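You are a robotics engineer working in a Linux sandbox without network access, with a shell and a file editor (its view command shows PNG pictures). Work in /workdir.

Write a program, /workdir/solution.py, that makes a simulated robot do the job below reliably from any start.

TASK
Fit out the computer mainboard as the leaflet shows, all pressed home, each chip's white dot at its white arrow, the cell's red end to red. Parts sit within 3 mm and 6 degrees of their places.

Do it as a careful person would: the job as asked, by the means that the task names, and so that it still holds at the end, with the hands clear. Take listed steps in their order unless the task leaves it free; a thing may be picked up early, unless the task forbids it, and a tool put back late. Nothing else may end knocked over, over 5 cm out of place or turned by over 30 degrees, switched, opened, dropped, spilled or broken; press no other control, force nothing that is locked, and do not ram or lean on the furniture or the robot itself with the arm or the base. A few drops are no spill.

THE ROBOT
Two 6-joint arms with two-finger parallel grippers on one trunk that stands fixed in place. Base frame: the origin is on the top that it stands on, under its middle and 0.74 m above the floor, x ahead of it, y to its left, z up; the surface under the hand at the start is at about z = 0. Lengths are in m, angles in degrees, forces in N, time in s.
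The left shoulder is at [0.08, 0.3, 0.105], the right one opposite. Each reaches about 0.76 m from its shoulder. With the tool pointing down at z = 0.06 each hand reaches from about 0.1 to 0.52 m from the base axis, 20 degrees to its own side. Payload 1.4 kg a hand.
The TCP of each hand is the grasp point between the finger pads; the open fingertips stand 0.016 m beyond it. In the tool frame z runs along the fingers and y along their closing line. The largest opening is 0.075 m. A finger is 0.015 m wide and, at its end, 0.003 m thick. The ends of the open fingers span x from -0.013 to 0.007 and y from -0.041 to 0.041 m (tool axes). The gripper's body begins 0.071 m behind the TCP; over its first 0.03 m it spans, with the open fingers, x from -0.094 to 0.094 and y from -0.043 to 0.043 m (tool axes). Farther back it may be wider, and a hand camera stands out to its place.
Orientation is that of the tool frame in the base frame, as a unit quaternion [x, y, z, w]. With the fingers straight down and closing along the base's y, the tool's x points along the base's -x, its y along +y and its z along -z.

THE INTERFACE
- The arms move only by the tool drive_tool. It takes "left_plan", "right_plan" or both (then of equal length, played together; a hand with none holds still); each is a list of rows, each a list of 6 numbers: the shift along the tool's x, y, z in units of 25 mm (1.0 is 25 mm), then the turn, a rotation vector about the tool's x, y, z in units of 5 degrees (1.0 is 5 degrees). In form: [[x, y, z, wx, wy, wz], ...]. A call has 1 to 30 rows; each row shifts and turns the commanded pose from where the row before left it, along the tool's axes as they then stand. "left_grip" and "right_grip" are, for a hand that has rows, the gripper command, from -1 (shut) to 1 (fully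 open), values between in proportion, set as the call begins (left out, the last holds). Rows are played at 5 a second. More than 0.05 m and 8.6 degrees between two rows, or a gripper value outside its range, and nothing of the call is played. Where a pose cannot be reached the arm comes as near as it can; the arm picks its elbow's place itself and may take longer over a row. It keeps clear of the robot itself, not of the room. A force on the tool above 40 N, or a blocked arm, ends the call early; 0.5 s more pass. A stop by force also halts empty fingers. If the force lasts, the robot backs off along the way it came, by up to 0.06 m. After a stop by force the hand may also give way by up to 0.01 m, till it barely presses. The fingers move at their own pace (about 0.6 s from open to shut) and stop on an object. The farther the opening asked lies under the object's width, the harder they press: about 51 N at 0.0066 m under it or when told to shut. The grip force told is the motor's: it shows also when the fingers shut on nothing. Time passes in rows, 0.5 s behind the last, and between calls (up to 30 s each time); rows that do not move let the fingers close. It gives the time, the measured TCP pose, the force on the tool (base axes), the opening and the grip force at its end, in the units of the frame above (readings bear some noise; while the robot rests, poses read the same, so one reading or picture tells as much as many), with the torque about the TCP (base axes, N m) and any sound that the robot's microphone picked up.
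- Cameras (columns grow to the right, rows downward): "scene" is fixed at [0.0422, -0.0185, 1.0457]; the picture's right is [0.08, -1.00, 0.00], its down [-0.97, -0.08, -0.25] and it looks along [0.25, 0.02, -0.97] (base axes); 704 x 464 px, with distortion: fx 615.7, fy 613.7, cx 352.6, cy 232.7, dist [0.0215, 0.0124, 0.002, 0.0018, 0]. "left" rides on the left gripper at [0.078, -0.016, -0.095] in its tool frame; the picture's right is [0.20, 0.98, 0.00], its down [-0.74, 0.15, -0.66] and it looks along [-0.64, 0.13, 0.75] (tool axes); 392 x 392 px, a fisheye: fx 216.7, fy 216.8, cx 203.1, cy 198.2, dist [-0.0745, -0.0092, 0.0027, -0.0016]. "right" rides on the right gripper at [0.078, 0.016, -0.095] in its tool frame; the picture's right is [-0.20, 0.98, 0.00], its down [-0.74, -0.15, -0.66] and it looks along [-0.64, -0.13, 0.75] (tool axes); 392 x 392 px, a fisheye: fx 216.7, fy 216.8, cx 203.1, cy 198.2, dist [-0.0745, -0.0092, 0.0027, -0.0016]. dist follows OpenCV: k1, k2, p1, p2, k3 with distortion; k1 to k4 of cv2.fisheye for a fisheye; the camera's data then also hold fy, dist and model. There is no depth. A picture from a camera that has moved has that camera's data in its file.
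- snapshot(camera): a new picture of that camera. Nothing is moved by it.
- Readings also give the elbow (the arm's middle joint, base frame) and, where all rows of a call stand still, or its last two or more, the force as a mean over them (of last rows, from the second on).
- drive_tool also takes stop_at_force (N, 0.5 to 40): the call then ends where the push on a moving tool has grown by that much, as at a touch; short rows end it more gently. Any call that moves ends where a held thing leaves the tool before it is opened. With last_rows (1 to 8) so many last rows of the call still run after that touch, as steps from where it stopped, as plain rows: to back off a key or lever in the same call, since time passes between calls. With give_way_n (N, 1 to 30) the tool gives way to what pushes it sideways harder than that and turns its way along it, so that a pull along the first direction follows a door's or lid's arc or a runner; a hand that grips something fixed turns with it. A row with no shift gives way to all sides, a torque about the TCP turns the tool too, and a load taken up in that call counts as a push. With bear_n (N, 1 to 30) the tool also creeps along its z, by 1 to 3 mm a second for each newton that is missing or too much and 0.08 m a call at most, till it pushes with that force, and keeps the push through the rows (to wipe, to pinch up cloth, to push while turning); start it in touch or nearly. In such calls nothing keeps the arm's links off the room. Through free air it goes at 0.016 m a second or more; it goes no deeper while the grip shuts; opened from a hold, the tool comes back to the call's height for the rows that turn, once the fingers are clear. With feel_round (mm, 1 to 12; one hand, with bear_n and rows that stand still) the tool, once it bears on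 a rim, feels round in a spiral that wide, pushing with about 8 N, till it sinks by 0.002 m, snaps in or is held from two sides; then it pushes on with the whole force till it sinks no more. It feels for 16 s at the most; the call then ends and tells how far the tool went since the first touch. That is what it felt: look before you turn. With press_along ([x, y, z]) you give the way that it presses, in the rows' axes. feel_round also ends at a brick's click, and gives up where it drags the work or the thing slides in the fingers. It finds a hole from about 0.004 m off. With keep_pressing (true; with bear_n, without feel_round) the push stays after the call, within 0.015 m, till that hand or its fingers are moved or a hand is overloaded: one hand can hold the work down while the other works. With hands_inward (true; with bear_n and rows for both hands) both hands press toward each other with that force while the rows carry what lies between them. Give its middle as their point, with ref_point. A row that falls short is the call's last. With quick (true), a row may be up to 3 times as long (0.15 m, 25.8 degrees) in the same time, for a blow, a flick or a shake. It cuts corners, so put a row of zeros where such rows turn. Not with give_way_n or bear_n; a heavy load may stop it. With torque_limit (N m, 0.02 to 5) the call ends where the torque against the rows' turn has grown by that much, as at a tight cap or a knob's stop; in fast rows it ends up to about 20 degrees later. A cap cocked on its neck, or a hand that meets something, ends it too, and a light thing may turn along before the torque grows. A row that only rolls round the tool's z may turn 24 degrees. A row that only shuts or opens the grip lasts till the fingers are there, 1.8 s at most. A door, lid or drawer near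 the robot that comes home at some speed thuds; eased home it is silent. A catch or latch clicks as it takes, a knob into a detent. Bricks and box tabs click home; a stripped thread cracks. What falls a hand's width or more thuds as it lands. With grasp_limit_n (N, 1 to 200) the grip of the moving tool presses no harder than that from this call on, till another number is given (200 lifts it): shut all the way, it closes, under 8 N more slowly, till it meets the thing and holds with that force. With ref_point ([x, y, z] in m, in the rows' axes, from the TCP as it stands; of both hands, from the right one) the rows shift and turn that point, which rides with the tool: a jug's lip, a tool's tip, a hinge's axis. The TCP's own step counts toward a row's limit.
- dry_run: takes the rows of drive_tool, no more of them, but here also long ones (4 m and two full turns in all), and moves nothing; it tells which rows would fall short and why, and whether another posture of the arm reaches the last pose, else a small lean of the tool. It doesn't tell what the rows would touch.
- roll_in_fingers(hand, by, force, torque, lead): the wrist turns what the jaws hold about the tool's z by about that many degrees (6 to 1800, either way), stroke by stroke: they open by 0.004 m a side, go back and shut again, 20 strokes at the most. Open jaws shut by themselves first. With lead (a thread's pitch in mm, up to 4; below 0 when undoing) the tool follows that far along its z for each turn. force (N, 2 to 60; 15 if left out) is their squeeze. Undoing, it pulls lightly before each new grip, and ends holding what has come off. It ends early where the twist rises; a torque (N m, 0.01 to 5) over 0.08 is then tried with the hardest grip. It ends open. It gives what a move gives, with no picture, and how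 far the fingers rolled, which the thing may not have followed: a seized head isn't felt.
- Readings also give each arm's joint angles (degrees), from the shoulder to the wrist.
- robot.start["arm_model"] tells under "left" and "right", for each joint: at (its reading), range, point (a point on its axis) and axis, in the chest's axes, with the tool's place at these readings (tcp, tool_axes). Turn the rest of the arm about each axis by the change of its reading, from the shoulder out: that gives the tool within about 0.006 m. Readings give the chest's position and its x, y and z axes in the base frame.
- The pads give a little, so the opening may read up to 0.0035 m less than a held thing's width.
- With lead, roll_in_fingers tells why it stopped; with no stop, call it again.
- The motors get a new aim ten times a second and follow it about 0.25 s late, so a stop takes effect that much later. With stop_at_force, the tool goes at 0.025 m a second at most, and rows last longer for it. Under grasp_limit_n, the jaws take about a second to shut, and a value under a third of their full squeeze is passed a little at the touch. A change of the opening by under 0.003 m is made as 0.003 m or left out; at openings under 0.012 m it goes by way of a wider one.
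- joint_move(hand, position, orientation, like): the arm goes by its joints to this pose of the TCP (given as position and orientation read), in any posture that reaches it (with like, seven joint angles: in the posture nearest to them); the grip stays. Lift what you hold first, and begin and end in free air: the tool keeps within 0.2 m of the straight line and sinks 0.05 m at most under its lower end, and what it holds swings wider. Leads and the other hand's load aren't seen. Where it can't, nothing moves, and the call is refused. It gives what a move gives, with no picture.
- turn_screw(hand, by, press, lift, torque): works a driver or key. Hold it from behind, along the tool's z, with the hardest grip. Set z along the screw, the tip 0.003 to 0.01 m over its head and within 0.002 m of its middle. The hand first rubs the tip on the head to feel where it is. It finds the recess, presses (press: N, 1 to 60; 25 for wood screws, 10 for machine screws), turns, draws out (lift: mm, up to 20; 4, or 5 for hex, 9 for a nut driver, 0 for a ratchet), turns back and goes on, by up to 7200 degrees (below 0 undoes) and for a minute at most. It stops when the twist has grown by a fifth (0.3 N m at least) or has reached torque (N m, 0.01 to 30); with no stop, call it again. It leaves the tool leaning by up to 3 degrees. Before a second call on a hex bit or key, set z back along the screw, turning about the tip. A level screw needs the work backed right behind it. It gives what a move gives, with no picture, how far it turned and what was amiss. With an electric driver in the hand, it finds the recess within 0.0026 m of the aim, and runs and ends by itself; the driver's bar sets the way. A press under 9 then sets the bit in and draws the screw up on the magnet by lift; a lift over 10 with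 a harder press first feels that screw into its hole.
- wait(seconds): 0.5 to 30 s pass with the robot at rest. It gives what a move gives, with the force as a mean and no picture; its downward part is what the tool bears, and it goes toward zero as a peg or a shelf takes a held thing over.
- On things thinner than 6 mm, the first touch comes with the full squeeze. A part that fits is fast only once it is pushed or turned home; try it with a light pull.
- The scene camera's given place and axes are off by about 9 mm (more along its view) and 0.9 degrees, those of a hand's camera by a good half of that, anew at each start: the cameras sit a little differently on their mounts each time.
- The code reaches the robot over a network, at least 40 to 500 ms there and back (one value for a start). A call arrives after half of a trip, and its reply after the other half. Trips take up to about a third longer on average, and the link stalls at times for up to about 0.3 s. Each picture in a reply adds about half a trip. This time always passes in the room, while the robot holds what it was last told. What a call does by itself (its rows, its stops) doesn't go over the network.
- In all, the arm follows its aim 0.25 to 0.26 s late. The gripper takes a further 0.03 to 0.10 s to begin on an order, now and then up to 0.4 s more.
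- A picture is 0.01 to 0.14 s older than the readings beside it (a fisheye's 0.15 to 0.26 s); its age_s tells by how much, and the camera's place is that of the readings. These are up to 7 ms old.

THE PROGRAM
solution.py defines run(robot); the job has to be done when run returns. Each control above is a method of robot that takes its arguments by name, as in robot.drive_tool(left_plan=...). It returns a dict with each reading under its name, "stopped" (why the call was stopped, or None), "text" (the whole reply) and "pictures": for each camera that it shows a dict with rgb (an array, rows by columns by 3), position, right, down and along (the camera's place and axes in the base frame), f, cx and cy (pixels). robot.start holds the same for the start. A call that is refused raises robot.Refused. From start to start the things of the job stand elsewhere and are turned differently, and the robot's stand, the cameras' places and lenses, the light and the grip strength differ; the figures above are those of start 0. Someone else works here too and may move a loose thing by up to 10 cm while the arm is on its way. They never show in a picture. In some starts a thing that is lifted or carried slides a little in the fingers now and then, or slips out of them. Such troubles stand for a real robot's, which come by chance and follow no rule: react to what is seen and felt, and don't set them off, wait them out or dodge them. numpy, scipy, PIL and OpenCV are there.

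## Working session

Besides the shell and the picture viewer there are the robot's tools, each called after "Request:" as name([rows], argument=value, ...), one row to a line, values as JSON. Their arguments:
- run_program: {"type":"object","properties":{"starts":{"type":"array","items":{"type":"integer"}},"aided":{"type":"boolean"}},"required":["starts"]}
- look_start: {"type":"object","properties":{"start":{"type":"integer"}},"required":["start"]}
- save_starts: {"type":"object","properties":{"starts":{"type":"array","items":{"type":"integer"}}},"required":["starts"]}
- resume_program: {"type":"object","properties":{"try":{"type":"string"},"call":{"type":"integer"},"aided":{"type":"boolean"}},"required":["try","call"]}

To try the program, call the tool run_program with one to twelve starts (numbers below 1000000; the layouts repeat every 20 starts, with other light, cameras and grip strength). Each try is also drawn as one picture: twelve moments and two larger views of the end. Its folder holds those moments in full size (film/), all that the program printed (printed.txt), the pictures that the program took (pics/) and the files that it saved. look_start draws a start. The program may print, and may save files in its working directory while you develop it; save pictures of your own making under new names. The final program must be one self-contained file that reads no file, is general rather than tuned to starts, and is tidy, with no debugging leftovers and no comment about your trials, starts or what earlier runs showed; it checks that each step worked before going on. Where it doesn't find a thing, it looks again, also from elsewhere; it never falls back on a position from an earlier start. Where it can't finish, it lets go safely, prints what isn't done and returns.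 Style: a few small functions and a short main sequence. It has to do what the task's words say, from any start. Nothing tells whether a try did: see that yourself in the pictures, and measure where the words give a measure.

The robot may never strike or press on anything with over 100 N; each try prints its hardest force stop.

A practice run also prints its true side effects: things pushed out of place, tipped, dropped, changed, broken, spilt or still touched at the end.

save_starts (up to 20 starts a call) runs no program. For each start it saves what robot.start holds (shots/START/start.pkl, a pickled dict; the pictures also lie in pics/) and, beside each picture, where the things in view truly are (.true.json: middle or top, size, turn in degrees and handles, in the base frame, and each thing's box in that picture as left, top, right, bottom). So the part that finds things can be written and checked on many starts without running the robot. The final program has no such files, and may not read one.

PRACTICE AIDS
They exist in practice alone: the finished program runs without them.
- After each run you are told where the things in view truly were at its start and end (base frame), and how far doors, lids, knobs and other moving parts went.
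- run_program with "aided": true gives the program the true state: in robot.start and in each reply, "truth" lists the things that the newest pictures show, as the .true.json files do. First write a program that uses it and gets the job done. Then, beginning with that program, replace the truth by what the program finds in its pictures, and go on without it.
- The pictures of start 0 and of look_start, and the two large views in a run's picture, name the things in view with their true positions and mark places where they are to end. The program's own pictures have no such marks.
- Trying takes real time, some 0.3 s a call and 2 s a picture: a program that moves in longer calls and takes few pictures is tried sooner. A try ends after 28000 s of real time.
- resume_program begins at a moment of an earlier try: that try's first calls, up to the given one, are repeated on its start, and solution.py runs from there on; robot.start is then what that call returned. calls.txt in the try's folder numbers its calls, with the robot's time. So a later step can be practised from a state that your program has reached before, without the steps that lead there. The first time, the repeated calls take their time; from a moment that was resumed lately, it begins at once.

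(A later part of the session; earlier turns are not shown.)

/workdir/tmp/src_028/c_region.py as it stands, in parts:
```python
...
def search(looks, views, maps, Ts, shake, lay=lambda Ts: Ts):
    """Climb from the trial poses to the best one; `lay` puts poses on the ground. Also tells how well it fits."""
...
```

Request:
run_program(starts=[400,401,402,403,404,405,406,407,408,409])

```text
start 400: the program ran to its end; ended at 1231 s after 707 calls; force stops 0; side effects: none; picture: runs/028_start400/film.png
truly, at the start (base frame, m): processor chip middle [0.393, 0.258, 0.024], turned -90.0 degrees; video chip middle [0.323, 0.346, 0.024], turned -90.0 degrees; clock crystal middle [0.253, 0.346, 0.024], turned -90.0 degrees; red-spot program chip middle [0.323, 0.258, 0.024], turned -90.0 degrees; blue-spot program chip middle [0.393, 0.346, 0.024], turned -90.0 degrees; sound chip middle [0.463, 0.258, 0.024], turned -90.0 degrees; port chip middle [0.463, 0.346, 0.024], turned -90.0 degrees; port chip middle [0.253, 0.258, 0.024], turned 90.0 degrees; clock cell middle [0.477, -0.209, 0.027], turned -90.0 degrees; ceramic fuse middle [0.482, -0.294, 0.026], turned -90.0 degrees; modulator can middle [0.394, -0.345, 0.021], turned -175.0 degrees; memory module middle [0.243, -0.229, 0.024], turned -90.0 degrees; memory module middle [0.282, -0.229, 0.024], turned -90.0 degrees; memory module middle [0.321, -0.229, 0.024], turned -90.0 degrees; memory module middle [0.36, -0.229, 0.024], turned -90.0 degrees; heat sink middle [0.195, -0.231, 0.016], turned -139.0 degrees
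truly, at the end (base frame, m): processor chip middle [0.411, 0.134, 0.033], turned -90.0 degrees; video chip middle [0.411, 0.056, 0.033], turned -90.0 degrees; clock crystal middle [0.411, -0.004, 0.033], turned -90.0 degrees; red-spot program chip middle [0.363, 0.142, 0.033], turned -90.0 degrees; blue-spot program chip middle [0.363, 0.082, 0.033], turned -90.0 degrees; sound chip middle [0.363, 0.022, 0.033], turned -90.0 degrees; port chip middle [0.315, 0.134, 0.033], turned -90.0 degrees; port chip middle [0.315, 0.056, 0.033], turned -90.0 degrees; clock cell middle [0.415, -0.042, 0.038], turned -90.0 degrees; ceramic fuse middle [0.313, 0.003, 0.038], turned -90.0 degrees; modulator can middle [0.421, -0.093, 0.041], turned -90.0 degrees; memory module middle [0.296, -0.069, 0.039], turned -90.0 degrees; memory module middle [0.362, -0.069, 0.039], turned -90.0 degrees; memory module middle [0.318, -0.069, 0.039], turned -90.0 degrees; memory module middle [0.34, -0.069, 0.039], turned -90.0 degrees; heat sink middle [0.411, 0.056, 0.043], turned 90.0 degrees
left port chip: it lies otherwise than it seemed
All parts are fitted.

start 401: the program ran to its end; ended at 890 s after 644 calls; force stops 0; side effects: none; picture: runs/028_start401/film.png
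truly, at the start (base frame, m): processor chip middle [0.343, 0.308, 0.024], turned -90.0 degrees; video chip middle [0.273, 0.396, 0.024], turned -90.0 degrees; clock crystal middle [0.203, 0.396, 0.024], turned -90.0 degrees; red-spot program chip middle [0.273, 0.308, 0.024], turned -90.0 degrees; blue-spot program chip middle [0.343, 0.396, 0.024], turned -90.0 degrees; sound chip middle [0.413, 0.308, 0.024], turned -90.0 degrees; port chip middle [0.413, 0.396, 0.024], turned -90.0 degrees; port chip middle [0.203, 0.308, 0.024], turned 90.0 degrees; clock cell middle [0.427, -0.159, 0.027], turned -90.0 degrees; ceramic fuse middle [0.432, -0.244, 0.026], turned -90.0 degrees; modulator can middle [0.343, -0.265, 0.027], turned -15.0 degrees; memory module middle [0.193, -0.179, 0.024], turned -90.0 degrees; memory module middle [0.232, -0.179, 0.024], turned -90.0 degrees; memory module middle [0.271, -0.179, 0.024], turned -90.0 degrees; memory module middle [0.31, -0.179, 0.024], turned -90.0 degrees; heat sink middle [0.479, -0.191, 0.016], turned 160.0 degrees
truly, at the end (base frame, m): processor chip middle [0.361, 0.184, 0.033], turned -90.0 degrees; video chip middle [0.361, 0.106, 0.033], turned -90.0 degrees; clock crystal middle [0.361, 0.046, 0.033], turned -91.0 degrees; red-spot program chip middle [0.313, 0.192, 0.033], turned -90.0 degrees; blue-spot program chip middle [0.313, 0.132, 0.033], turned -90.0 degrees; sound chip middle [0.313, 0.072, 0.033], turned -90.0 degrees; port chip middle [0.265, 0.106, 0.033], turned -90.0 degrees; port chip middle [0.265, 0.184, 0.033], turned -90.0 degrees; clock cell middle [0.365, 0.008, 0.038], turned -90.0 degrees; ceramic fuse middle [0.263, 0.053, 0.038], turned -90.0 degrees; modulator can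 middle [0.371, -0.043, 0.041], turned -90.0 degrees; memory module middle [0.312, -0.019, 0.039], turned -90.0 degrees; memory module middle [0.246, -0.019, 0.039], turned -90.0 degrees; memory module middle [0.268, -0.019, 0.039], turned -90.0 degrees; memory module middle [0.29, -0.019, 0.039], turned -90.0 degrees; heat sink middle [0.361, 0.106, 0.043], turned -90.0 degrees
right port chip: it lies otherwise than it seemed
All parts are fitted.

start 402: the program ran to its end; ended at 958 s after 622 calls; force stops 0; side effects: none; picture: runs/028_start402/film.png
truly, at the start (base frame, m): processor chip middle [0.393, 0.158, 0.024], turned -90.0 degrees; video chip middle [0.323, 0.246, 0.024], turned -90.0 degrees; clock crystal middle [0.253, 0.246, 0.024], turned -90.0 degrees; red-spot program chip middle [0.323, 0.158, 0.024], turned -90.0 degrees; blue-spot program chip middle [0.393, 0.246, 0.024], turned -90.0 degrees; sound chip middle [0.463, 0.158, 0.024], turned -90.0 degrees; port chip middle [0.463, 0.246, 0.024], turned -90.0 degrees; port chip middle [0.253, 0.158, 0.024], turned 90.0 degrees; clock cell middle [0.477, -0.309, 0.027], turned -90.0 degrees; ceramic fuse middle [0.482, -0.394, 0.026], turned -90.0 degrees; modulator can middle [0.291, -0.436, 0.023], turned -39.0 degrees; memory module middle [0.243, -0.329, 0.024], turned -90.0 degrees; memory module middle [0.282, -0.329, 0.024], turned -90.0 degrees; memory module middle [0.321, -0.329, 0.024], turned -90.0 degrees; memory module middle [0.36, -0.329, 0.024], turned -90.0 degrees; heat sink middle [0.395, -0.457, 0.016], turned -93.0 degrees
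truly, at the end (base frame, m): processor chip middle [0.411, 0.034, 0.033], turned -90.0 degrees; video chip middle [0.411, -0.044, 0.033], turned -90.0 degrees; clock crystal middle [0.411, -0.104, 0.033], turned -90.0 degrees; red-spot program chip middle [0.363, 0.042, 0.033], turned -90.0 degrees; blue-spot program chip middle [0.363, -0.018, 0.033], turned -90.0 degrees; sound chip middle [0.363, -0.078, 0.033], turned -90.0 degrees; port chip middle [0.315, -0.044, 0.033], turned -90.0 degrees; port chip middle [0.315, 0.034, 0.033], turned -90.0 degrees; clock cell middle [0.415, -0.142, 0.038], turned -91.0 degrees; ceramic fuse middle [0.313, -0.097, 0.038], turned -91.0 degrees; modulator can middle [0.421, -0.193, 0.041], turned -90.0 degrees; memory module middle [0.318, -0.169, 0.039], turned -90.0 degrees; memory module middle [0.296, -0.169, 0.039], turned -90.0 degrees; memory module middle [0.362, -0.169, 0.039], turned -90.0 degrees; memory module middle [0.34, -0.169, 0.039], turned -90.0 degrees; heat sink middle [0.411, -0.044, 0.043], turned -90.0 degrees
All parts are fitted.

start 403: the program ran to its end; ended at 1048 s after 676 calls; force stops 0; side effects: none; picture: runs/028_start403/film.png
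truly, at the start (base frame, m): processor chip middle [0.393, 0.258, 0.024], turned -90.0 degrees; video chip middle [0.323, 0.346, 0.024], turned -90.0 degrees; clock crystal middle [0.253, 0.346, 0.024], turned -90.0 degrees; red-spot program chip middle [0.323, 0.258, 0.024], turned -90.0 degrees; blue-spot program chip middle [0.393, 0.346, 0.024], turned -90.0 degrees; sound chip middle [0.463, 0.258, 0.024], turned -90.0 degrees; port chip middle [0.463, 0.346, 0.024], turned -90.0 degrees; port chip middle [0.253, 0.258, 0.024], turned 90.0 degrees; clock cell middle [0.477, -0.209, 0.027], turned -90.0 degrees; ceramic fuse middle [0.482, -0.294, 0.026], turned -90.0 degrees; modulator can middle [0.451, -0.401, 0.012], turned -131.0 degrees; memory module middle [0.243, -0.229, 0.024], turned -90.0 degrees; memory module middle [0.282, -0.229, 0.024], turned -90.0 degrees; memory module middle [0.321, -0.229, 0.024], turned -90.0 degrees; memory module middle [0.36, -0.229, 0.024], turned -90.0 degrees; heat sink middle [0.263, -0.325, 0.021], turned -105.0 degrees
truly, at the end (base frame, m): processor chip middle [0.411, 0.134, 0.033], turned -90.0 degrees; video chip middle [0.411, 0.056, 0.033], turned -90.0 degrees; clock crystal middle [0.411, -0.004, 0.033], turned -90.0 degrees; red-spot program chip middle [0.363, 0.142, 0.033], turned -90.0 degrees; blue-spot program chip middle [0.363, 0.082, 0.033], turned -90.0 degrees; sound chip middle [0.363, 0.022, 0.033], turned -90.0 degrees; port chip middle [0.315, 0.134, 0.033], turned -90.0 degrees; port chip middle [0.315, 0.056, 0.033], turned -90.0 degrees; clock cell middle [0.415, -0.042, 0.038], turned -90.0 degrees; ceramic fuse middle [0.313, 0.003, 0.038], turned -90.0 degrees; modulator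 can middle [0.421, -0.093, 0.041], turned -91.0 degrees; memory module middle [0.362, -0.069, 0.039], turned -90.0 degrees; memory module middle [0.34, -0.069, 0.039], turned -90.0 degrees; memory module middle [0.296, -0.069, 0.039], turned -90.0 degrees; memory module middle [0.318, -0.069, 0.039], turned -90.0 degrees; heat sink middle [0.411, 0.056, 0.043], turned 90.0 degrees
All parts are fitted.

start 404: the program ran to its end; ended at 1267 s after 909 calls; force stops 0; side effects: none; picture: runs/028_start404/film.png
truly, at the start (base frame, m): processor chip middle [0.393, 0.258, 0.024], turned -90.0 degrees; video chip middle [0.323, 0.346, 0.024], turned -90.0 degrees; clock crystal middle [0.253, 0.346, 0.024], turned -90.0 degrees; red-spot program chip middle [0.323, 0.258, 0.024], turned -90.0 degrees; blue-spot program chip middle [0.393, 0.346, 0.024], turned -90.0 degrees; sound chip middle [0.463, 0.258, 0.024], turned -90.0 degrees; port chip middle [0.463, 0.346, 0.024], turned -90.0 degrees; port chip middle [0.253, 0.258, 0.024], turned 90.0 degrees; clock cell middle [0.477, -0.209, 0.027], turned -90.0 degrees; ceramic fuse middle [0.482, -0.294, 0.026], turned -90.0 degrees; modulator can middle [0.312, -0.326, 0.023], turned 144.0 degrees; memory module middle [0.243, -0.229, 0.024], turned -90.0 degrees; memory module middle [0.282, -0.229, 0.024], turned -90.0 degrees; memory module middle [0.321, -0.229, 0.024], turned -90.0 degrees; memory module middle [0.36, -0.229, 0.024], turned -90.0 degrees; heat sink middle [0.394, -0.252, 0.023], turned 86.0 degrees
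truly, at the end (base frame, m): processor chip middle [0.411, 0.134, 0.033], turned -90.0 degrees; video chip middle [0.411, 0.056, 0.033], turned -91.0 degrees; clock crystal middle [0.411, -0.004, 0.033], turned -91.0 degrees; red-spot program chip middle [0.363, 0.142, 0.033], turned -90.0 degrees; blue-spot program chip middle [0.363, 0.082, 0.033], turned -90.0 degrees; sound chip middle [0.363, 0.022, 0.033], turned -90.0 degrees; port chip middle [0.315, 0.134, 0.033], turned -90.0 degrees; port chip middle [0.315, 0.056, 0.033], turned -90.0 degrees; clock cell middle [0.415, -0.042, 0.039], turned -90.0 degrees; ceramic fuse middle [0.313, 0.003, 0.038], turned -90.0 degrees; modulator can middle [0.421, -0.093, 0.041], turned -90.0 degrees; memory module middle [0.296, -0.068, 0.039], turned -90.0 degrees; memory module middle [0.34, -0.068, 0.039], turned -90.0 degrees; memory module middle [0.362, -0.068, 0.039], turned -90.0 degrees; memory module middle [0.318, -0.068, 0.039], turned -90.0 degrees; heat sink middle [0.411, 0.056, 0.043], turned 90.0 degrees
modulator: it does not go into its socket
All parts are fitted.

start 405: the program ran to its end; ended at 1237 s after 704 calls; force stops 0; side effects: none; picture: runs/028_start405/film.png
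truly, at the start (base frame, m): processor chip middle [0.393, 0.158, 0.024], turned -90.0 degrees; video chip middle [0.323, 0.246, 0.024], turned -90.0 degrees; clock crystal middle [0.253, 0.246, 0.024], turned -90.0 degrees; red-spot program chip middle [0.323, 0.158, 0.024], turned -90.0 degrees; blue-spot program chip middle [0.393, 0.246, 0.024], turned -90.0 degrees; sound chip middle [0.463, 0.158, 0.024], turned -90.0 degrees; port chip middle [0.463, 0.246, 0.024], turned -90.0 degrees; port chip middle [0.253, 0.158, 0.024], turned 90.0 degrees; clock cell middle [0.477, -0.309, 0.027], turned -90.0 degrees; ceramic fuse middle [0.482, -0.394, 0.026], turned -90.0 degrees; modulator can middle [0.358, -0.438, 0.023], turned 118.0 degrees; memory module middle [0.243, -0.329, 0.024], turned -90.0 degrees; memory module middle [0.282, -0.329, 0.024], turned -90.0 degrees; memory module middle [0.321, -0.329, 0.024], turned -90.0 degrees; memory module middle [0.36, -0.329, 0.024], turned -90.0 degrees; heat sink middle [0.187, -0.409, 0.01], turned -74.0 degrees
truly, at the end (base frame, m): processor chip middle [0.411, 0.034, 0.033], turned -90.0 degrees; video chip middle [0.411, -0.044, 0.033], turned -90.0 degrees; clock crystal middle [0.411, -0.104, 0.033], turned -90.0 degrees; red-spot program chip middle [0.363, 0.042, 0.033], turned -90.0 degrees; blue-spot program chip middle [0.363, -0.018, 0.033], turned -90.0 degrees; sound chip middle [0.363, -0.078, 0.033], turned -90.0 degrees; port chip middle [0.315, 0.034, 0.033], turned -90.0 degrees; port chip middle [0.315, -0.044, 0.033], turned -90.0 degrees; clock cell middle [0.415, -0.142, 0.039], turned -90.0 degrees; ceramic fuse middle [0.313, -0.097, 0.038], turned -90.0 degrees; modulator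 can middle [0.421, -0.193, 0.041], turned -91.0 degrees; memory module middle [0.362, -0.169, 0.039], turned -90.0 degrees; memory module middle [0.34, -0.17, 0.039], turned -90.0 degrees; memory module middle [0.318, -0.169, 0.039], turned -90.0 degrees; memory module middle [0.296, -0.17, 0.039], turned -90.0 degrees; heat sink middle [0.411, -0.044, 0.043], turned 90.0 degrees
All parts are fitted.

start 406: the program ran to its end; ended at 837 s after 513 calls; force stops 0; side effects: none; picture: runs/028_start406/film.png
truly, at the start (base frame, m): processor chip middle [0.393, 0.258, 0.024], turned -90.0 degrees; video chip middle [0.323, 0.346, 0.024], turned -90.0 degrees; clock crystal middle [0.253, 0.346, 0.024], turned -90.0 degrees; red-spot program chip middle [0.323, 0.258, 0.024], turned -90.0 degrees; blue-spot program chip middle [0.393, 0.346, 0.024], turned -90.0 degrees; sound chip middle [0.463, 0.258, 0.024], turned -90.0 degrees; port chip middle [0.463, 0.346, 0.024], turned -90.0 degrees; port chip middle [0.253, 0.258, 0.024], turned 90.0 degrees; clock cell middle [0.477, -0.209, 0.027], turned -90.0 degrees; ceramic fuse middle [0.482, -0.294, 0.026], turned -90.0 degrees; modulator can middle [0.503, -0.356, 0.013], turned 5.0 degrees; memory module middle [0.243, -0.229, 0.024], turned -90.0 degrees; memory module middle [0.282, -0.229, 0.024], turned -90.0 degrees; memory module middle [0.321, -0.229, 0.024], turned -90.0 degrees; memory module middle [0.36, -0.229, 0.024], turned -90.0 degrees; heat sink middle [0.288, -0.34, 0.02], turned 153.0 degrees
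truly, at the end (base frame, m): processor chip middle [0.411, 0.134, 0.033], turned -90.0 degrees; video chip middle [0.411, 0.056, 0.033], turned -90.0 degrees; clock crystal middle [0.411, -0.004, 0.033], turned -90.0 degrees; red-spot program chip middle [0.363, 0.142, 0.033], turned -89.0 degrees; blue-spot program chip middle [0.363, 0.082, 0.033], turned -90.0 degrees; sound chip middle [0.363, 0.022, 0.033], turned -90.0 degrees; port chip middle [0.315, 0.134, 0.033], turned -90.0 degrees; port chip middle [0.315, 0.056, 0.033], turned -90.0 degrees; clock cell middle [0.415, -0.042, 0.039], turned -90.0 degrees; ceramic fuse middle [0.313, 0.003, 0.038], turned -90.0 degrees; modulator can middle [0.421, -0.093, 0.041], turned -90.0 degrees; memory module middle [0.362, -0.069, 0.039], turned -90.0 degrees; memory module middle [0.318, -0.069, 0.039], turned -90.0 degrees; memory module middle [0.34, -0.069, 0.039], turned -90.0 degrees; memory module middle [0.296, -0.069, 0.039], turned -90.0 degrees; heat sink middle [0.411, 0.056, 0.043], turned -90.0 degrees
All parts are fitted.

start 407: the program ran to its end; ended at 936 s after 633 calls; force stops 0; side effects: none; picture: runs/028_start407/film.png
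truly, at the start (base frame, m): processor chip middle [0.393, 0.258, 0.024], turned -90.0 degrees; video chip middle [0.323, 0.346, 0.024], turned -90.0 degrees; clock crystal middle [0.253, 0.346, 0.024], turned -90.0 degrees; red-spot program chip middle [0.323, 0.258, 0.024], turned -90.0 degrees; blue-spot program chip middle [0.393, 0.346, 0.024], turned -90.0 degrees; sound chip middle [0.463, 0.258, 0.024], turned -90.0 degrees; port chip middle [0.463, 0.346, 0.024], turned -90.0 degrees; port chip middle [0.253, 0.258, 0.024], turned 90.0 degrees; clock cell middle [0.477, -0.209, 0.027], turned -90.0 degrees; ceramic fuse middle [0.482, -0.294, 0.026], turned -90.0 degrees; modulator can middle [0.263, -0.321, 0.023], turned 101.0 degrees; memory module middle [0.243, -0.229, 0.024], turned -90.0 degrees; memory module middle [0.282, -0.229, 0.024], turned -90.0 degrees; memory module middle [0.321, -0.229, 0.024], turned -90.0 degrees; memory module middle [0.36, -0.229, 0.024], turned -90.0 degrees; heat sink middle [0.525, -0.296, 0.01], turned 84.0 degrees
truly, at the end (base frame, m): processor chip middle [0.411, 0.134, 0.033], turned -90.0 degrees; video chip middle [0.411, 0.056, 0.033], turned -90.0 degrees; clock crystal middle [0.411, -0.004, 0.033], turned -90.0 degrees; red-spot program chip middle [0.363, 0.142, 0.033], turned -90.0 degrees; blue-spot program chip middle [0.363, 0.082, 0.033], turned -90.0 degrees; sound chip middle [0.363, 0.022, 0.033], turned -90.0 degrees; port chip middle [0.315, 0.134, 0.033], turned -90.0 degrees; port chip middle [0.315, 0.056, 0.033], turned -90.0 degrees; clock cell middle [0.415, -0.042, 0.038], turned -90.0 degrees; ceramic fuse middle [0.313, 0.003, 0.038], turned -90.0 degrees; modulator can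 middle [0.421, -0.093, 0.041], turned -90.0 degrees; memory module middle [0.34, -0.069, 0.039], turned -90.0 degrees; memory module middle [0.362, -0.069, 0.039], turned -90.0 degrees; memory module middle [0.296, -0.069, 0.039], turned -90.0 degrees; memory module middle [0.318, -0.069, 0.039], turned -90.0 degrees; heat sink middle [0.411, 0.056, 0.043], turned -90.0 degrees
All parts are fitted.

start 408: the program ran to its end; ended at 1244 s after 721 calls; force stops 0; side effects: none; picture: runs/028_start408/film.png
truly, at the start (base frame, m): processor chip middle [0.393, 0.258, 0.024], turned -90.0 degrees; video chip middle [0.323, 0.346, 0.024], turned -90.0 degrees; clock crystal middle [0.253, 0.346, 0.024], turned -90.0 degrees; red-spot program chip middle [0.323, 0.258, 0.024], turned -90.0 degrees; blue-spot program chip middle [0.393, 0.346, 0.024], turned -90.0 degrees; sound chip middle [0.463, 0.258, 0.024], turned -90.0 degrees; port chip middle [0.463, 0.346, 0.024], turned -90.0 degrees; port chip middle [0.253, 0.258, 0.024], turned 90.0 degrees; clock cell middle [0.477, -0.209, 0.027], turned -90.0 degrees; ceramic fuse middle [0.482, -0.294, 0.026], turned -90.0 degrees; modulator can middle [0.404, -0.275, 0.027], turned -81.0 degrees; memory module middle [0.243, -0.229, 0.024], turned -90.0 degrees; memory module middle [0.282, -0.229, 0.024], turned -90.0 degrees; memory module middle [0.321, -0.229, 0.024], turned -90.0 degrees; memory module middle [0.36, -0.229, 0.024], turned -90.0 degrees; heat sink middle [0.282, -0.36, 0.01], turned 10.0 degrees
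truly, at the end (base frame, m): processor chip middle [0.411, 0.134, 0.033], turned -90.0 degrees; video chip middle [0.411, 0.056, 0.033], turned -90.0 degrees; clock crystal middle [0.411, -0.004, 0.033], turned -90.0 degrees; red-spot program chip middle [0.363, 0.142, 0.033], turned -90.0 degrees; blue-spot program chip middle [0.363, 0.082, 0.033], turned -90.0 degrees; sound chip middle [0.363, 0.022, 0.033], turned -90.0 degrees; port chip middle [0.315, 0.134, 0.033], turned -90.0 degrees; port chip middle [0.315, 0.056, 0.033], turned -90.0 degrees; clock cell middle [0.415, -0.042, 0.038], turned -90.0 degrees; ceramic fuse middle [0.313, 0.003, 0.038], turned -90.0 degrees; modulator can middle [0.421, -0.093, 0.041], turned -90.0 degrees; memory module middle [0.362, -0.069, 0.039], turned -90.0 degrees; memory module middle [0.34, -0.069, 0.039], turned -90.0 degrees; memory module middle [0.296, -0.069, 0.039], turned -90.0 degrees; memory module middle [0.318, -0.069, 0.039], turned -90.0 degrees; heat sink middle [0.411, 0.056, 0.043], turned -90.0 degrees
All parts are fitted.

start 409: the program ran to its end; ended at 867 s after 609 calls; force stops 0; side effects: none; picture: runs/028_start409/film.png
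truly, at the start (base frame, m): processor chip middle [0.393, 0.258, 0.024], turned -90.0 degrees; video chip middle [0.323, 0.346, 0.024], turned -90.0 degrees; clock crystal middle [0.253, 0.346, 0.024], turned -90.0 degrees; red-spot program chip middle [0.323, 0.258, 0.024], turned -90.0 degrees; blue-spot program chip middle [0.393, 0.346, 0.024], turned -90.0 degrees; sound chip middle [0.463, 0.258, 0.024], turned -90.0 degrees; port chip middle [0.463, 0.346, 0.024], turned -90.0 degrees; port chip middle [0.253, 0.258, 0.024], turned 90.0 degrees; clock cell middle [0.477, -0.209, 0.027], turned -90.0 degrees; ceramic fuse middle [0.482, -0.294, 0.026], turned -90.0 degrees; modulator can middle [0.402, -0.254, 0.023], turned -6.0 degrees; memory module middle [0.243, -0.229, 0.024], turned -90.0 degrees; memory module middle [0.282, -0.229, 0.024], turned -90.0 degrees; memory module middle [0.321, -0.229, 0.024], turned -90.0 degrees; memory module middle [0.36, -0.229, 0.024], turned -90.0 degrees; heat sink middle [0.219, -0.06, 0.02], turned 24.0 degrees
truly, at the end (base frame, m): processor chip middle [0.411, 0.134, 0.033], turned -91.0 degrees; video chip middle [0.411, 0.056, 0.033], turned -90.0 degrees; clock crystal middle [0.411, -0.004, 0.033], turned -90.0 degrees; red-spot program chip middle [0.363, 0.142, 0.033], turned -90.0 degrees; blue-spot program chip middle [0.363, 0.082, 0.033], turned -91.0 degrees; sound chip middle [0.363, 0.022, 0.033], turned -90.0 degrees; port chip middle [0.315, 0.134, 0.033], turned -90.0 degrees; port chip middle [0.315, 0.056, 0.033], turned -90.0 degrees; clock cell middle [0.415, -0.042, 0.038], turned -90.0 degrees; ceramic fuse middle [0.313, 0.003, 0.038], turned -90.0 degrees; modulator can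 middle [0.421, -0.093, 0.041], turned -89.0 degrees; memory module middle [0.362, -0.069, 0.039], turned -90.0 degrees; memory module middle [0.34, -0.069, 0.039], turned -90.0 degrees; memory module middle [0.318, -0.069, 0.039], turned -90.0 degrees; memory module middle [0.296, -0.069, 0.039], turned -90.0 degrees; heat sink middle [0.411, 0.056, 0.043], turned 90.0 degrees
All parts are fitted.
```

Request:
run_program(starts=[410,411,412,413,414,415,416,417,418,419])

```text
start 410: the program ran to its end; ended at 1053 s after 571 calls; force stops 0; side effects: none; picture: runs/029_start410/film.png
truly, at the start (base frame, m): processor chip middle [0.393, 0.308, 0.024], turned -90.0 degrees; video chip middle [0.323, 0.396, 0.024], turned -90.0 degrees; clock crystal middle [0.253, 0.396, 0.024], turned -90.0 degrees; red-spot program chip middle [0.323, 0.308, 0.024], turned -90.0 degrees; blue-spot program chip middle [0.393, 0.396, 0.024], turned -90.0 degrees; sound chip middle [0.463, 0.308, 0.024], turned -90.0 degrees; port chip middle [0.463, 0.396, 0.024], turned -90.0 degrees; port chip middle [0.253, 0.308, 0.024], turned 90.0 degrees; clock cell middle [0.477, -0.159, 0.027], turned -90.0 degrees; ceramic fuse middle [0.482, -0.244, 0.026], turned -90.0 degrees; modulator can middle [0.393, -0.272, 0.024], turned 90.0 degrees; memory module middle [0.243, -0.179, 0.024], turned -90.0 degrees; memory module middle [0.282, -0.179, 0.024], turned -90.0 degrees; memory module middle [0.321, -0.179, 0.024], turned -90.0 degrees; memory module middle [0.36, -0.179, 0.024], turned -90.0 degrees; heat sink middle [0.194, -0.148, 0.009], turned 99.0 degrees
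truly, at the end (base frame, m): processor chip middle [0.411, 0.184, 0.033], turned -90.0 degrees; video chip middle [0.411, 0.106, 0.033], turned -90.0 degrees; clock crystal middle [0.411, 0.046, 0.033], turned -90.0 degrees; red-spot program chip middle [0.363, 0.192, 0.033], turned -90.0 degrees; blue-spot program chip middle [0.363, 0.132, 0.033], turned -90.0 degrees; sound chip middle [0.363, 0.072, 0.033], turned -90.0 degrees; port chip middle [0.315, 0.184, 0.033], turned -90.0 degrees; port chip middle [0.315, 0.106, 0.033], turned -90.0 degrees; clock cell middle [0.415, 0.008, 0.039], turned -90.0 degrees; ceramic fuse middle [0.313, 0.053, 0.038], turned -91.0 degrees; modulator can middle [0.421, -0.043, 0.041], turned -91.0 degrees; memory module middle [0.318, -0.019, 0.039], turned -90.0 degrees; memory module middle [0.34, -0.019, 0.039], turned -90.0 degrees; memory module middle [0.362, -0.019, 0.039], turned -90.0 degrees; memory module middle [0.296, -0.019, 0.039], turned -90.0 degrees; heat sink middle [0.411, 0.106, 0.043], turned 89.0 degrees
All parts are fitted.

start 411: the program ran to its end; ended at 894 s after 636 calls; force stops 0; side effects: none; picture: runs/029_start411/film.png
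truly, at the start (base frame, m): processor chip middle [0.393, 0.258, 0.024], turned -90.0 degrees; video chip middle [0.323, 0.346, 0.024], turned -90.0 degrees; clock crystal middle [0.253, 0.346, 0.024], turned -90.0 degrees; red-spot program chip middle [0.323, 0.258, 0.024], turned -90.0 degrees; blue-spot program chip middle [0.393, 0.346, 0.024], turned -90.0 degrees; sound chip middle [0.463, 0.258, 0.024], turned -90.0 degrees; port chip middle [0.463, 0.346, 0.024], turned -90.0 degrees; port chip middle [0.253, 0.258, 0.024], turned 90.0 degrees; clock cell middle [0.477, -0.209, 0.027], turned -90.0 degrees; ceramic fuse middle [0.482, -0.294, 0.026], turned -90.0 degrees; modulator can middle [0.528, -0.253, 0.017], turned 157.0 degrees; memory module middle [0.243, -0.229, 0.024], turned -90.0 degrees; memory module middle [0.282, -0.229, 0.024], turned -90.0 degrees; memory module middle [0.321, -0.229, 0.024], turned -90.0 degrees; memory module middle [0.36, -0.229, 0.024], turned -90.0 degrees; heat sink middle [0.33, -0.318, 0.023], turned 46.0 degrees
truly, at the end (base frame, m): processor chip middle [0.411, 0.134, 0.033], turned -90.0 degrees; video chip middle [0.411, 0.056, 0.033], turned -90.0 degrees; clock crystal middle [0.411, -0.004, 0.033], turned -91.0 degrees; red-spot program chip middle [0.363, 0.142, 0.033], turned -90.0 degrees; blue-spot program chip middle [0.363, 0.082, 0.033], turned -91.0 degrees; sound chip middle [0.363, 0.022, 0.033], turned -90.0 degrees; port chip middle [0.315, 0.134, 0.033], turned -90.0 degrees; port chip middle [0.315, 0.056, 0.033], turned -90.0 degrees; clock cell middle [0.415, -0.042, 0.039], turned -90.0 degrees; ceramic fuse middle [0.313, 0.003, 0.038], turned -90.0 degrees; modulator can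 middle [0.421, -0.093, 0.041], turned -90.0 degrees; memory module middle [0.362, -0.069, 0.039], turned -90.0 degrees; memory module middle [0.34, -0.069, 0.039], turned -90.0 degrees; memory module middle [0.296, -0.069, 0.039], turned -90.0 degrees; memory module middle [0.318, -0.069, 0.039], turned -90.0 degrees; heat sink middle [0.411, 0.056, 0.043], turned 89.0 degrees
modulator: it lies otherwise than it seemed
All parts are fitted.

start 412: the program ran to its end; ended at 841 s after 568 calls; force stops 0; side effects: none; picture: runs/029_start412/film.png
truly, at the start (base frame, m): processor chip middle [0.393, 0.308, 0.024], turned -90.0 degrees; video chip middle [0.323, 0.396, 0.024], turned -90.0 degrees; clock crystal middle [0.253, 0.396, 0.024], turned -90.0 degrees; red-spot program chip middle [0.323, 0.308, 0.024], turned -90.0 degrees; blue-spot program chip middle [0.393, 0.396, 0.024], turned -90.0 degrees; sound chip middle [0.463, 0.308, 0.024], turned -90.0 degrees; port chip middle [0.463, 0.396, 0.024], turned -90.0 degrees; port chip middle [0.253, 0.308, 0.024], turned 90.0 degrees; clock cell middle [0.477, -0.159, 0.027], turned -90.0 degrees; ceramic fuse middle [0.482, -0.244, 0.026], turned -90.0 degrees; modulator can middle [0.188, -0.053, 0.009], turned -166.0 degrees; memory module middle [0.243, -0.179, 0.024], turned -90.0 degrees; memory module middle [0.282, -0.179, 0.024], turned -90.0 degrees; memory module middle [0.321, -0.179, 0.024], turned -90.0 degrees; memory module middle [0.36, -0.179, 0.024], turned -90.0 degrees; heat sink middle [0.358, -0.303, 0.017], turned 47.0 degrees
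truly, at the end (base frame, m): processor chip middle [0.411, 0.184, 0.033], turned -90.0 degrees; clock crystal middle [0.411, 0.046, 0.033], turned -90.0 degrees; red-spot program chip middle [0.363, 0.192, 0.033], turned -90.0 degrees; blue-spot program chip middle [0.363, 0.132, 0.033], turned -90.0 degrees; sound chip middle [0.363, 0.072, 0.033], turned -90.0 degrees; port chip middle [0.315, 0.184, 0.033], turned -90.0 degrees; port chip middle [0.315, 0.106, 0.033], turned -90.0 degrees; clock cell middle [0.415, 0.008, 0.039], turned -90.0 degrees; ceramic fuse middle [0.313, 0.053, 0.038], turned -90.0 degrees; modulator can middle [0.421, -0.043, 0.041], turned -90.0 degrees; memory module middle [0.362, -0.019, 0.039], turned -90.0 degrees; memory module middle [0.296, -0.019, 0.039], turned -90.0 degrees; memory module middle [0.318, -0.019, 0.039], turned -90.0 degrees; memory module middle [0.34, -0.019, 0.039], turned -90.0 degrees; heat sink middle [0.411, 0.106, 0.043], turned 90.0 degrees; computer mainboard middle [0.363, 0.076, 0.027], turned -90.0 degrees
All parts are fitted.

start 413: the program ran to its end; ended at 862 s after 682 calls; force stops 0; side effects: none; picture: runs/029_start413/film.png
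truly, at the start (base frame, m): processor chip middle [0.343, 0.158, 0.024], turned -90.0 degrees; video chip middle [0.273, 0.246, 0.024], turned -90.0 degrees; red-spot program chip middle [0.273, 0.158, 0.024], turned -90.0 degrees; blue-spot program chip middle [0.343, 0.246, 0.024], turned -90.0 degrees; sound chip middle [0.413, 0.158, 0.024], turned -90.0 degrees; port chip middle [0.413, 0.246, 0.024], turned -90.0 degrees; port chip middle [0.203, 0.158, 0.024], turned 90.0 degrees; clock cell middle [0.427, -0.309, 0.027], turned -90.0 degrees; ceramic fuse middle [0.432, -0.394, 0.026], turned -90.0 degrees; modulator can middle [0.299, -0.455, 0.017], turned -51.0 degrees; memory module middle [0.193, -0.329, 0.024], turned -90.0 degrees; memory module middle [0.232, -0.329, 0.024], turned -90.0 degrees; memory module middle [0.271, -0.329, 0.024], turned -90.0 degrees; memory module middle [0.31, -0.329, 0.024], turned -90.0 degrees; heat sink middle [0.355, -0.356, 0.023], turned 151.0 degrees; monitor plug middle [0.301, 0.403, 0.006], turned -90.0 degrees
truly, at the end (base frame, m): processor chip middle [0.361, 0.034, 0.033], turned -90.0 degrees; video chip middle [0.361, -0.044, 0.033], turned -91.0 degrees; clock crystal middle [0.361, -0.104, 0.033], turned -90.0 degrees; red-spot program chip middle [0.313, 0.042, 0.033], turned -90.0 degrees; blue-spot program chip middle [0.313, -0.018, 0.033], turned -90.0 degrees; sound chip middle [0.313, -0.078, 0.033], turned -90.0 degrees; port chip middle [0.265, -0.044, 0.033], turned -90.0 degrees; port chip middle [0.265, 0.034, 0.033], turned -91.0 degrees; clock cell middle [0.365, -0.142, 0.038], turned -90.0 degrees; ceramic fuse middle [0.263, -0.097, 0.038], turned -90.0 degrees; modulator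 can middle [0.371, -0.193, 0.041], turned -90.0 degrees; memory module middle [0.312, -0.169, 0.039], turned -90.0 degrees; memory module middle [0.29, -0.169, 0.039], turned -90.0 degrees; memory module middle [0.246, -0.169, 0.039], turned -90.0 degrees; memory module middle [0.268, -0.168, 0.039], turned -90.0 degrees; heat sink middle [0.361, -0.044, 0.043], turned -91.0 degrees
All parts are fitted.

start 414: the program ran to its end; ended at 987 s after 683 calls; force stops 0; side effects: none; picture: runs/029_start414/film.png
truly, at the start (base frame, m): processor chip middle [0.393, 0.258, 0.024], turned -90.0 degrees; video chip middle [0.323, 0.346, 0.024], turned -90.0 degrees; clock crystal middle [0.253, 0.346, 0.024], turned -90.0 degrees; red-spot program chip middle [0.323, 0.258, 0.024], turned -90.0 degrees; blue-spot program chip middle [0.393, 0.346, 0.024], turned -90.0 degrees; sound chip middle [0.463, 0.258, 0.024], turned -90.0 degrees; port chip middle [0.463, 0.346, 0.024], turned -90.0 degrees; port chip middle [0.253, 0.258, 0.024], turned 90.0 degrees; clock cell middle [0.477, -0.209, 0.027], turned -90.0 degrees; ceramic fuse middle [0.482, -0.294, 0.026], turned -90.0 degrees; modulator can middle [0.345, -0.349, 0.019], turned 39.0 degrees; memory module middle [0.243, -0.229, 0.024], turned -90.0 degrees; memory module middle [0.282, -0.229, 0.024], turned -90.0 degrees; memory module middle [0.321, -0.229, 0.024], turned -90.0 degrees; memory module middle [0.36, -0.229, 0.024], turned -90.0 degrees; heat sink middle [0.256, -0.307, 0.023], turned -21.0 degrees
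truly, at the end (base frame, m): processor chip middle [0.411, 0.134, 0.033], turned -90.0 degrees; video chip middle [0.411, 0.056, 0.033], turned -91.0 degrees; clock crystal middle [0.411, -0.004, 0.033], turned -90.0 degrees; red-spot program chip middle [0.363, 0.142, 0.033], turned -90.0 degrees; blue-spot program chip middle [0.363, 0.082, 0.033], turned -90.0 degrees; sound chip middle [0.363, 0.022, 0.033], turned -90.0 degrees; port chip middle [0.315, 0.134, 0.033], turned -90.0 degrees; port chip middle [0.315, 0.056, 0.033], turned -90.0 degrees; clock cell middle [0.415, -0.042, 0.038], turned -90.0 degrees; ceramic fuse middle [0.313, 0.003, 0.038], turned -90.0 degrees; modulator can middle [0.421, -0.093, 0.041], turned -90.0 degrees; memory module middle [0.296, -0.069, 0.039], turned -90.0 degrees; memory module middle [0.34, -0.069, 0.039], turned -90.0 degrees; memory module middle [0.318, -0.069, 0.039], turned -90.0 degrees; memory module middle [0.362, -0.069, 0.039], turned -90.0 degrees; heat sink middle [0.411, 0.056, 0.043], turned -90.0 degrees
All parts are fitted.

start 415: the program ran to its end; ended at 877 s after 625 calls; force stops 0; side effects: none; picture: runs/029_start415/film.png
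truly, at the start (base frame, m): processor chip middle [0.393, 0.258, 0.024], turned -90.0 degrees; video chip middle [0.323, 0.346, 0.024], turned -90.0 degrees; clock crystal middle [0.253, 0.346, 0.024], turned -90.0 degrees; red-spot program chip middle [0.323, 0.258, 0.024], turned -90.0 degrees; blue-spot program chip middle [0.393, 0.346, 0.024], turned -90.0 degrees; sound chip middle [0.463, 0.258, 0.024], turned -90.0 degrees; port chip middle [0.463, 0.346, 0.024], turned -90.0 degrees; port chip middle [0.253, 0.258, 0.024], turned 90.0 degrees; clock cell middle [0.477, -0.209, 0.027], turned -90.0 degrees; ceramic fuse middle [0.482, -0.294, 0.026], turned -90.0 degrees; modulator can middle [0.337, -0.373, 0.009], turned 116.0 degrees; memory module middle [0.243, -0.229, 0.024], turned -90.0 degrees; memory module middle [0.282, -0.229, 0.024], turned -90.0 degrees; memory module middle [0.321, -0.229, 0.024], turned -90.0 degrees; memory module middle [0.36, -0.229, 0.024], turned -90.0 degrees; heat sink middle [0.532, -0.248, 0.009], turned -102.0 degrees
truly, at the end (base frame, m): processor chip middle [0.411, 0.134, 0.033], turned -90.0 degrees; video chip middle [0.411, 0.056, 0.033], turned -90.0 degrees; clock crystal middle [0.411, -0.004, 0.033], turned -91.0 degrees; red-spot program chip middle [0.363, 0.142, 0.033], turned -91.0 degrees; blue-spot program chip middle [0.363, 0.082, 0.033], turned -91.0 degrees; sound chip middle [0.363, 0.022, 0.033], turned -90.0 degrees; port chip middle [0.315, 0.134, 0.033], turned -90.0 degrees; port chip middle [0.315, 0.056, 0.033], turned -90.0 degrees; clock cell middle [0.415, -0.042, 0.039], turned -90.0 degrees; modulator can middle [0.421, -0.093, 0.041], turned -90.0 degrees; memory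 module middle [0.318, -0.069, 0.039], turned -90.0 degrees; memory module middle [0.362, -0.069, 0.039], turned -90.0 degrees; memory module middle [0.34, -0.069, 0.039], turned -90.0 degrees; memory module middle [0.296, -0.069, 0.039], turned -90.0 degrees; monitor plug middle [0.351, 0.503, 0.006], turned -90.0 degrees; monitor plug middle [0.351, 0.545, 0.006], turned -90.0 degrees
All parts are fitted.

start 416: the program ran to its end; ended at 1045 s after 613 calls; force stops 0; side effects: none; picture: runs/029_start416/film.png
truly, at the start (base frame, m): processor chip middle [0.393, 0.258, 0.024], turned -90.0 degrees; video chip middle [0.323, 0.346, 0.024], turned -90.0 degrees; clock crystal middle [0.253, 0.346, 0.024], turned -90.0 degrees; red-spot program chip middle [0.323, 0.258, 0.024], turned -90.0 degrees; blue-spot program chip middle [0.393, 0.346, 0.024], turned -90.0 degrees; sound chip middle [0.463, 0.258, 0.024], turned -90.0 degrees; port chip middle [0.463, 0.346, 0.024], turned -90.0 degrees; port chip middle [0.253, 0.258, 0.024], turned 90.0 degrees; clock cell middle [0.477, -0.209, 0.027], turned -90.0 degrees; ceramic fuse middle [0.482, -0.294, 0.026], turned -90.0 degrees; modulator can middle [0.279, -0.323, 0.023], turned 123.0 degrees; memory module middle [0.243, -0.229, 0.024], turned -90.0 degrees; memory module middle [0.282, -0.229, 0.024], turned -90.0 degrees; memory module middle [0.321, -0.229, 0.024], turned -90.0 degrees; memory module middle [0.36, -0.229, 0.024], turned -90.0 degrees; heat sink middle [0.501, -0.353, 0.017], turned 61.0 degrees
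truly, at the end (base frame, m): processor chip middle [0.411, 0.134, 0.033], turned -90.0 degrees; video chip middle [0.411, 0.056, 0.033], turned -91.0 degrees; clock crystal middle [0.411, -0.004, 0.033], turned -91.0 degrees; red-spot program chip middle [0.363, 0.142, 0.033], turned -90.0 degrees; blue-spot program chip middle [0.363, 0.082, 0.033], turned -90.0 degrees; sound chip middle [0.363, 0.022, 0.033], turned -90.0 degrees; port chip middle [0.315, 0.134, 0.033], turned -90.0 degrees; port chip middle [0.315, 0.056, 0.033], turned -90.0 degrees; clock cell middle [0.415, -0.042, 0.039], turned -90.0 degrees; ceramic fuse middle [0.313, 0.003, 0.038], turned -90.0 degrees; modulator can middle [0.421, -0.093, 0.041], turned -90.0 degrees; memory module middle [0.362, -0.069, 0.039], turned -90.0 degrees; memory module middle [0.34, -0.069, 0.039], turned -90.0 degrees; memory module middle [0.296, -0.069, 0.039], turned -90.0 degrees; memory module middle [0.318, -0.069, 0.039], turned -90.0 degrees; heat sink middle [0.411, 0.056, 0.043], turned -90.0 degrees
All parts are fitted.

start 417: the program ran to its end; ended at 1031 s after 675 calls; force stops 0; side effects: none; picture: runs/029_start417/film.png
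truly, at the start (base frame, m): processor chip middle [0.343, 0.258, 0.024], turned -90.0 degrees; video chip middle [0.273, 0.346, 0.024], turned -90.0 degrees; clock crystal middle [0.203, 0.346, 0.024], turned -90.0 degrees; red-spot program chip middle [0.273, 0.258, 0.024], turned -90.0 degrees; blue-spot program chip middle [0.343, 0.346, 0.024], turned -90.0 degrees; sound chip middle [0.413, 0.258, 0.024], turned -90.0 degrees; port chip middle [0.413, 0.346, 0.024], turned -90.0 degrees; clock cell middle [0.427, -0.209, 0.027], turned -90.0 degrees; ceramic fuse middle [0.432, -0.294, 0.026], turned -90.0 degrees; modulator can middle [0.352, -0.363, 0.018], turned 2.0 degrees; memory module middle [0.193, -0.229, 0.024], turned -90.0 degrees; memory module middle [0.232, -0.229, 0.024], turned -90.0 degrees; memory module middle [0.271, -0.229, 0.024], turned -90.0 degrees; memory module middle [0.31, -0.229, 0.024], turned -90.0 degrees; heat sink middle [0.368, -0.209, 0.023], turned -90.0 degrees; monitor plug middle [0.301, 0.503, 0.006], turned -90.0 degrees
truly, at the end (base frame, m): processor chip middle [0.361, 0.134, 0.033], turned -90.0 degrees; video chip middle [0.361, 0.056, 0.033], turned -90.0 degrees; clock crystal middle [0.361, -0.004, 0.033], turned -90.0 degrees; red-spot program chip middle [0.313, 0.142, 0.033], turned -90.0 degrees; blue-spot program chip middle [0.313, 0.082, 0.033], turned -90.0 degrees; sound chip middle [0.313, 0.022, 0.033], turned -90.0 degrees; port chip middle [0.265, 0.056, 0.033], turned -90.0 degrees; port chip middle [0.265, 0.134, 0.033], turned -90.0 degrees; clock cell middle [0.365, -0.042, 0.038], turned -90.0 degrees; ceramic fuse middle [0.263, 0.003, 0.038], turned -90.0 degrees; modulator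 can middle [0.371, -0.093, 0.041], turned -91.0 degrees; memory module middle [0.246, -0.069, 0.039], turned -90.0 degrees; memory module middle [0.29, -0.069, 0.039], turned -90.0 degrees; memory module middle [0.268, -0.069, 0.039], turned -90.0 degrees; memory module middle [0.312, -0.068, 0.039], turned -90.0 degrees; heat sink middle [0.361, 0.056, 0.043], turned 90.0 degrees
All parts are fitted.

start 418: the program ran to its end; ended at 966 s after 656 calls; force stops 0; side effects: none; picture: runs/029_start418/film.png
truly, at the start (base frame, m): processor chip middle [0.393, 0.258, 0.024], turned -90.0 degrees; video chip middle [0.323, 0.346, 0.024], turned -90.0 degrees; clock crystal middle [0.253, 0.346, 0.024], turned -90.0 degrees; red-spot program chip middle [0.323, 0.258, 0.024], turned -90.0 degrees; blue-spot program chip middle [0.393, 0.346, 0.024], turned -90.0 degrees; sound chip middle [0.463, 0.258, 0.024], turned -90.0 degrees; port chip middle [0.463, 0.346, 0.024], turned -90.0 degrees; port chip middle [0.253, 0.258, 0.024], turned 90.0 degrees; clock cell middle [0.477, -0.209, 0.027], turned -90.0 degrees; ceramic fuse middle [0.482, -0.294, 0.026], turned -90.0 degrees; modulator can middle [0.305, -0.317, 0.023], turned 87.0 degrees; memory module middle [0.243, -0.229, 0.024], turned -90.0 degrees; memory module middle [0.282, -0.229, 0.024], turned -90.0 degrees; memory module middle [0.321, -0.229, 0.024], turned -90.0 degrees; memory module middle [0.36, -0.229, 0.024], turned -90.0 degrees; heat sink middle [0.517, -0.354, 0.009], turned 45.0 degrees
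truly, at the end (base frame, m): processor chip middle [0.411, 0.134, 0.033], turned -90.0 degrees; video chip middle [0.411, 0.056, 0.033], turned -91.0 degrees; clock crystal middle [0.411, -0.004, 0.033], turned -91.0 degrees; red-spot program chip middle [0.363, 0.142, 0.033], turned -90.0 degrees; blue-spot program chip middle [0.363, 0.082, 0.033], turned -90.0 degrees; sound chip middle [0.363, 0.022, 0.033], turned -91.0 degrees; port chip middle [0.315, 0.056, 0.033], turned -90.0 degrees; port chip middle [0.315, 0.134, 0.033], turned -91.0 degrees; clock cell middle [0.415, -0.042, 0.038], turned -90.0 degrees; ceramic fuse middle [0.313, 0.003, 0.038], turned -90.0 degrees; modulator can middle [0.421, -0.093, 0.041], turned -91.0 degrees; memory module middle [0.296, -0.069, 0.039], turned -90.0 degrees; memory module middle [0.34, -0.069, 0.039], turned -90.0 degrees; memory module middle [0.318, -0.069, 0.039], turned -90.0 degrees; memory module middle [0.362, -0.069, 0.039], turned -90.0 degrees; heat sink middle [0.411, 0.056, 0.043], turned 89.0 degrees
All parts are fitted.

start 419: the program ran to its end; ended at 835 s after 587 calls; force stops 0; side effects: none; picture: runs/029_start419/film.png
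truly, at the start (base frame, m): processor chip middle [0.393, 0.258, 0.024], turned -90.0 degrees; video chip middle [0.323, 0.346, 0.024], turned -90.0 degrees; clock crystal middle [0.253, 0.346, 0.024], turned -90.0 degrees; red-spot program chip middle [0.323, 0.258, 0.024], turned -90.0 degrees; blue-spot program chip middle [0.393, 0.346, 0.024], turned -90.0 degrees; sound chip middle [0.463, 0.258, 0.024], turned -90.0 degrees; port chip middle [0.463, 0.346, 0.024], turned -90.0 degrees; port chip middle [0.253, 0.258, 0.024], turned 90.0 degrees; clock cell middle [0.477, -0.209, 0.027], turned -90.0 degrees; ceramic fuse middle [0.482, -0.294, 0.026], turned -90.0 degrees; modulator can middle [0.364, -0.347, 0.021], turned -129.0 degrees; memory module middle [0.243, -0.229, 0.024], turned -90.0 degrees; memory module middle [0.282, -0.229, 0.024], turned -90.0 degrees; memory module middle [0.321, -0.229, 0.024], turned -90.0 degrees; memory module middle [0.36, -0.229, 0.024], turned -90.0 degrees; heat sink middle [0.458, -0.364, 0.016], turned 57.0 degrees
truly, at the end (base frame, m): processor chip middle [0.411, 0.134, 0.033], turned -90.0 degrees; video chip middle [0.411, 0.056, 0.033], turned -90.0 degrees; clock crystal middle [0.411, -0.004, 0.033], turned -90.0 degrees; red-spot program chip middle [0.363, 0.142, 0.033], turned -89.0 degrees; blue-spot program chip middle [0.363, 0.082, 0.033], turned -90.0 degrees; sound chip middle [0.363, 0.022, 0.033], turned -90.0 degrees; port chip middle [0.315, 0.056, 0.033], turned -90.0 degrees; port chip middle [0.315, 0.134, 0.033], turned -90.0 degrees; clock cell middle [0.415, -0.042, 0.039], turned -90.0 degrees; ceramic fuse middle [0.313, 0.003, 0.038], turned -90.0 degrees; modulator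 can middle [0.421, -0.093, 0.041], turned -90.0 degrees; memory module middle [0.34, -0.069, 0.039], turned -90.0 degrees; memory module middle [0.362, -0.069, 0.039], turned -90.0 degrees; memory module middle [0.318, -0.069, 0.039], turned -90.0 degrees; memory module middle [0.296, -0.069, 0.039], turned -90.0 degrees; heat sink middle [0.411, 0.056, 0.043], turned -90.0 degrees
All parts are fitted.
```

```bash
cd /workdir && python - <<'E'
import glob,re,numpy as np
low=[]
for f in sorted(glob.glob('runs/0[12][0-9]_*/trace.txt')):
    if int(f[5:8])<18: continue
    last=None
    for l in open(f):
        if '=====' in l: last=None
        m=re.search(r'  dot (.*) (-?[\d.]+)$',l)
        if m: last=(float(m[2]),m[1])
        if ' picked' in l and last: low.append((*last,f[5:-10])); last=None
low.sort(); print(len(low)); print(low[:14])
E
```

```text
123
[(-11.0, 'sound chip', '019_start85'), (-0.8, 'video chip', '020_start148'), (-0.5, 'video chip', '023_start137'), (0.7, 'video chip', '019_start137'), (0.8, 'video chip', '024_start257'), (0.9, 'video chip', '022_start214'), (1.0, 'video chip', '023_start226'), (1.4, 'video chip', '027_start334'), (2.0, 'video chip', '022_start219'), (2.5, 'video chip', '018_start88'), (2.5, 'video chip', '023_start120'), (2.6, 'video chip', '024_start241'), (2.7, 'video chip', '027_start339'), (2.8, 'video chip', '027_start341')]
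```

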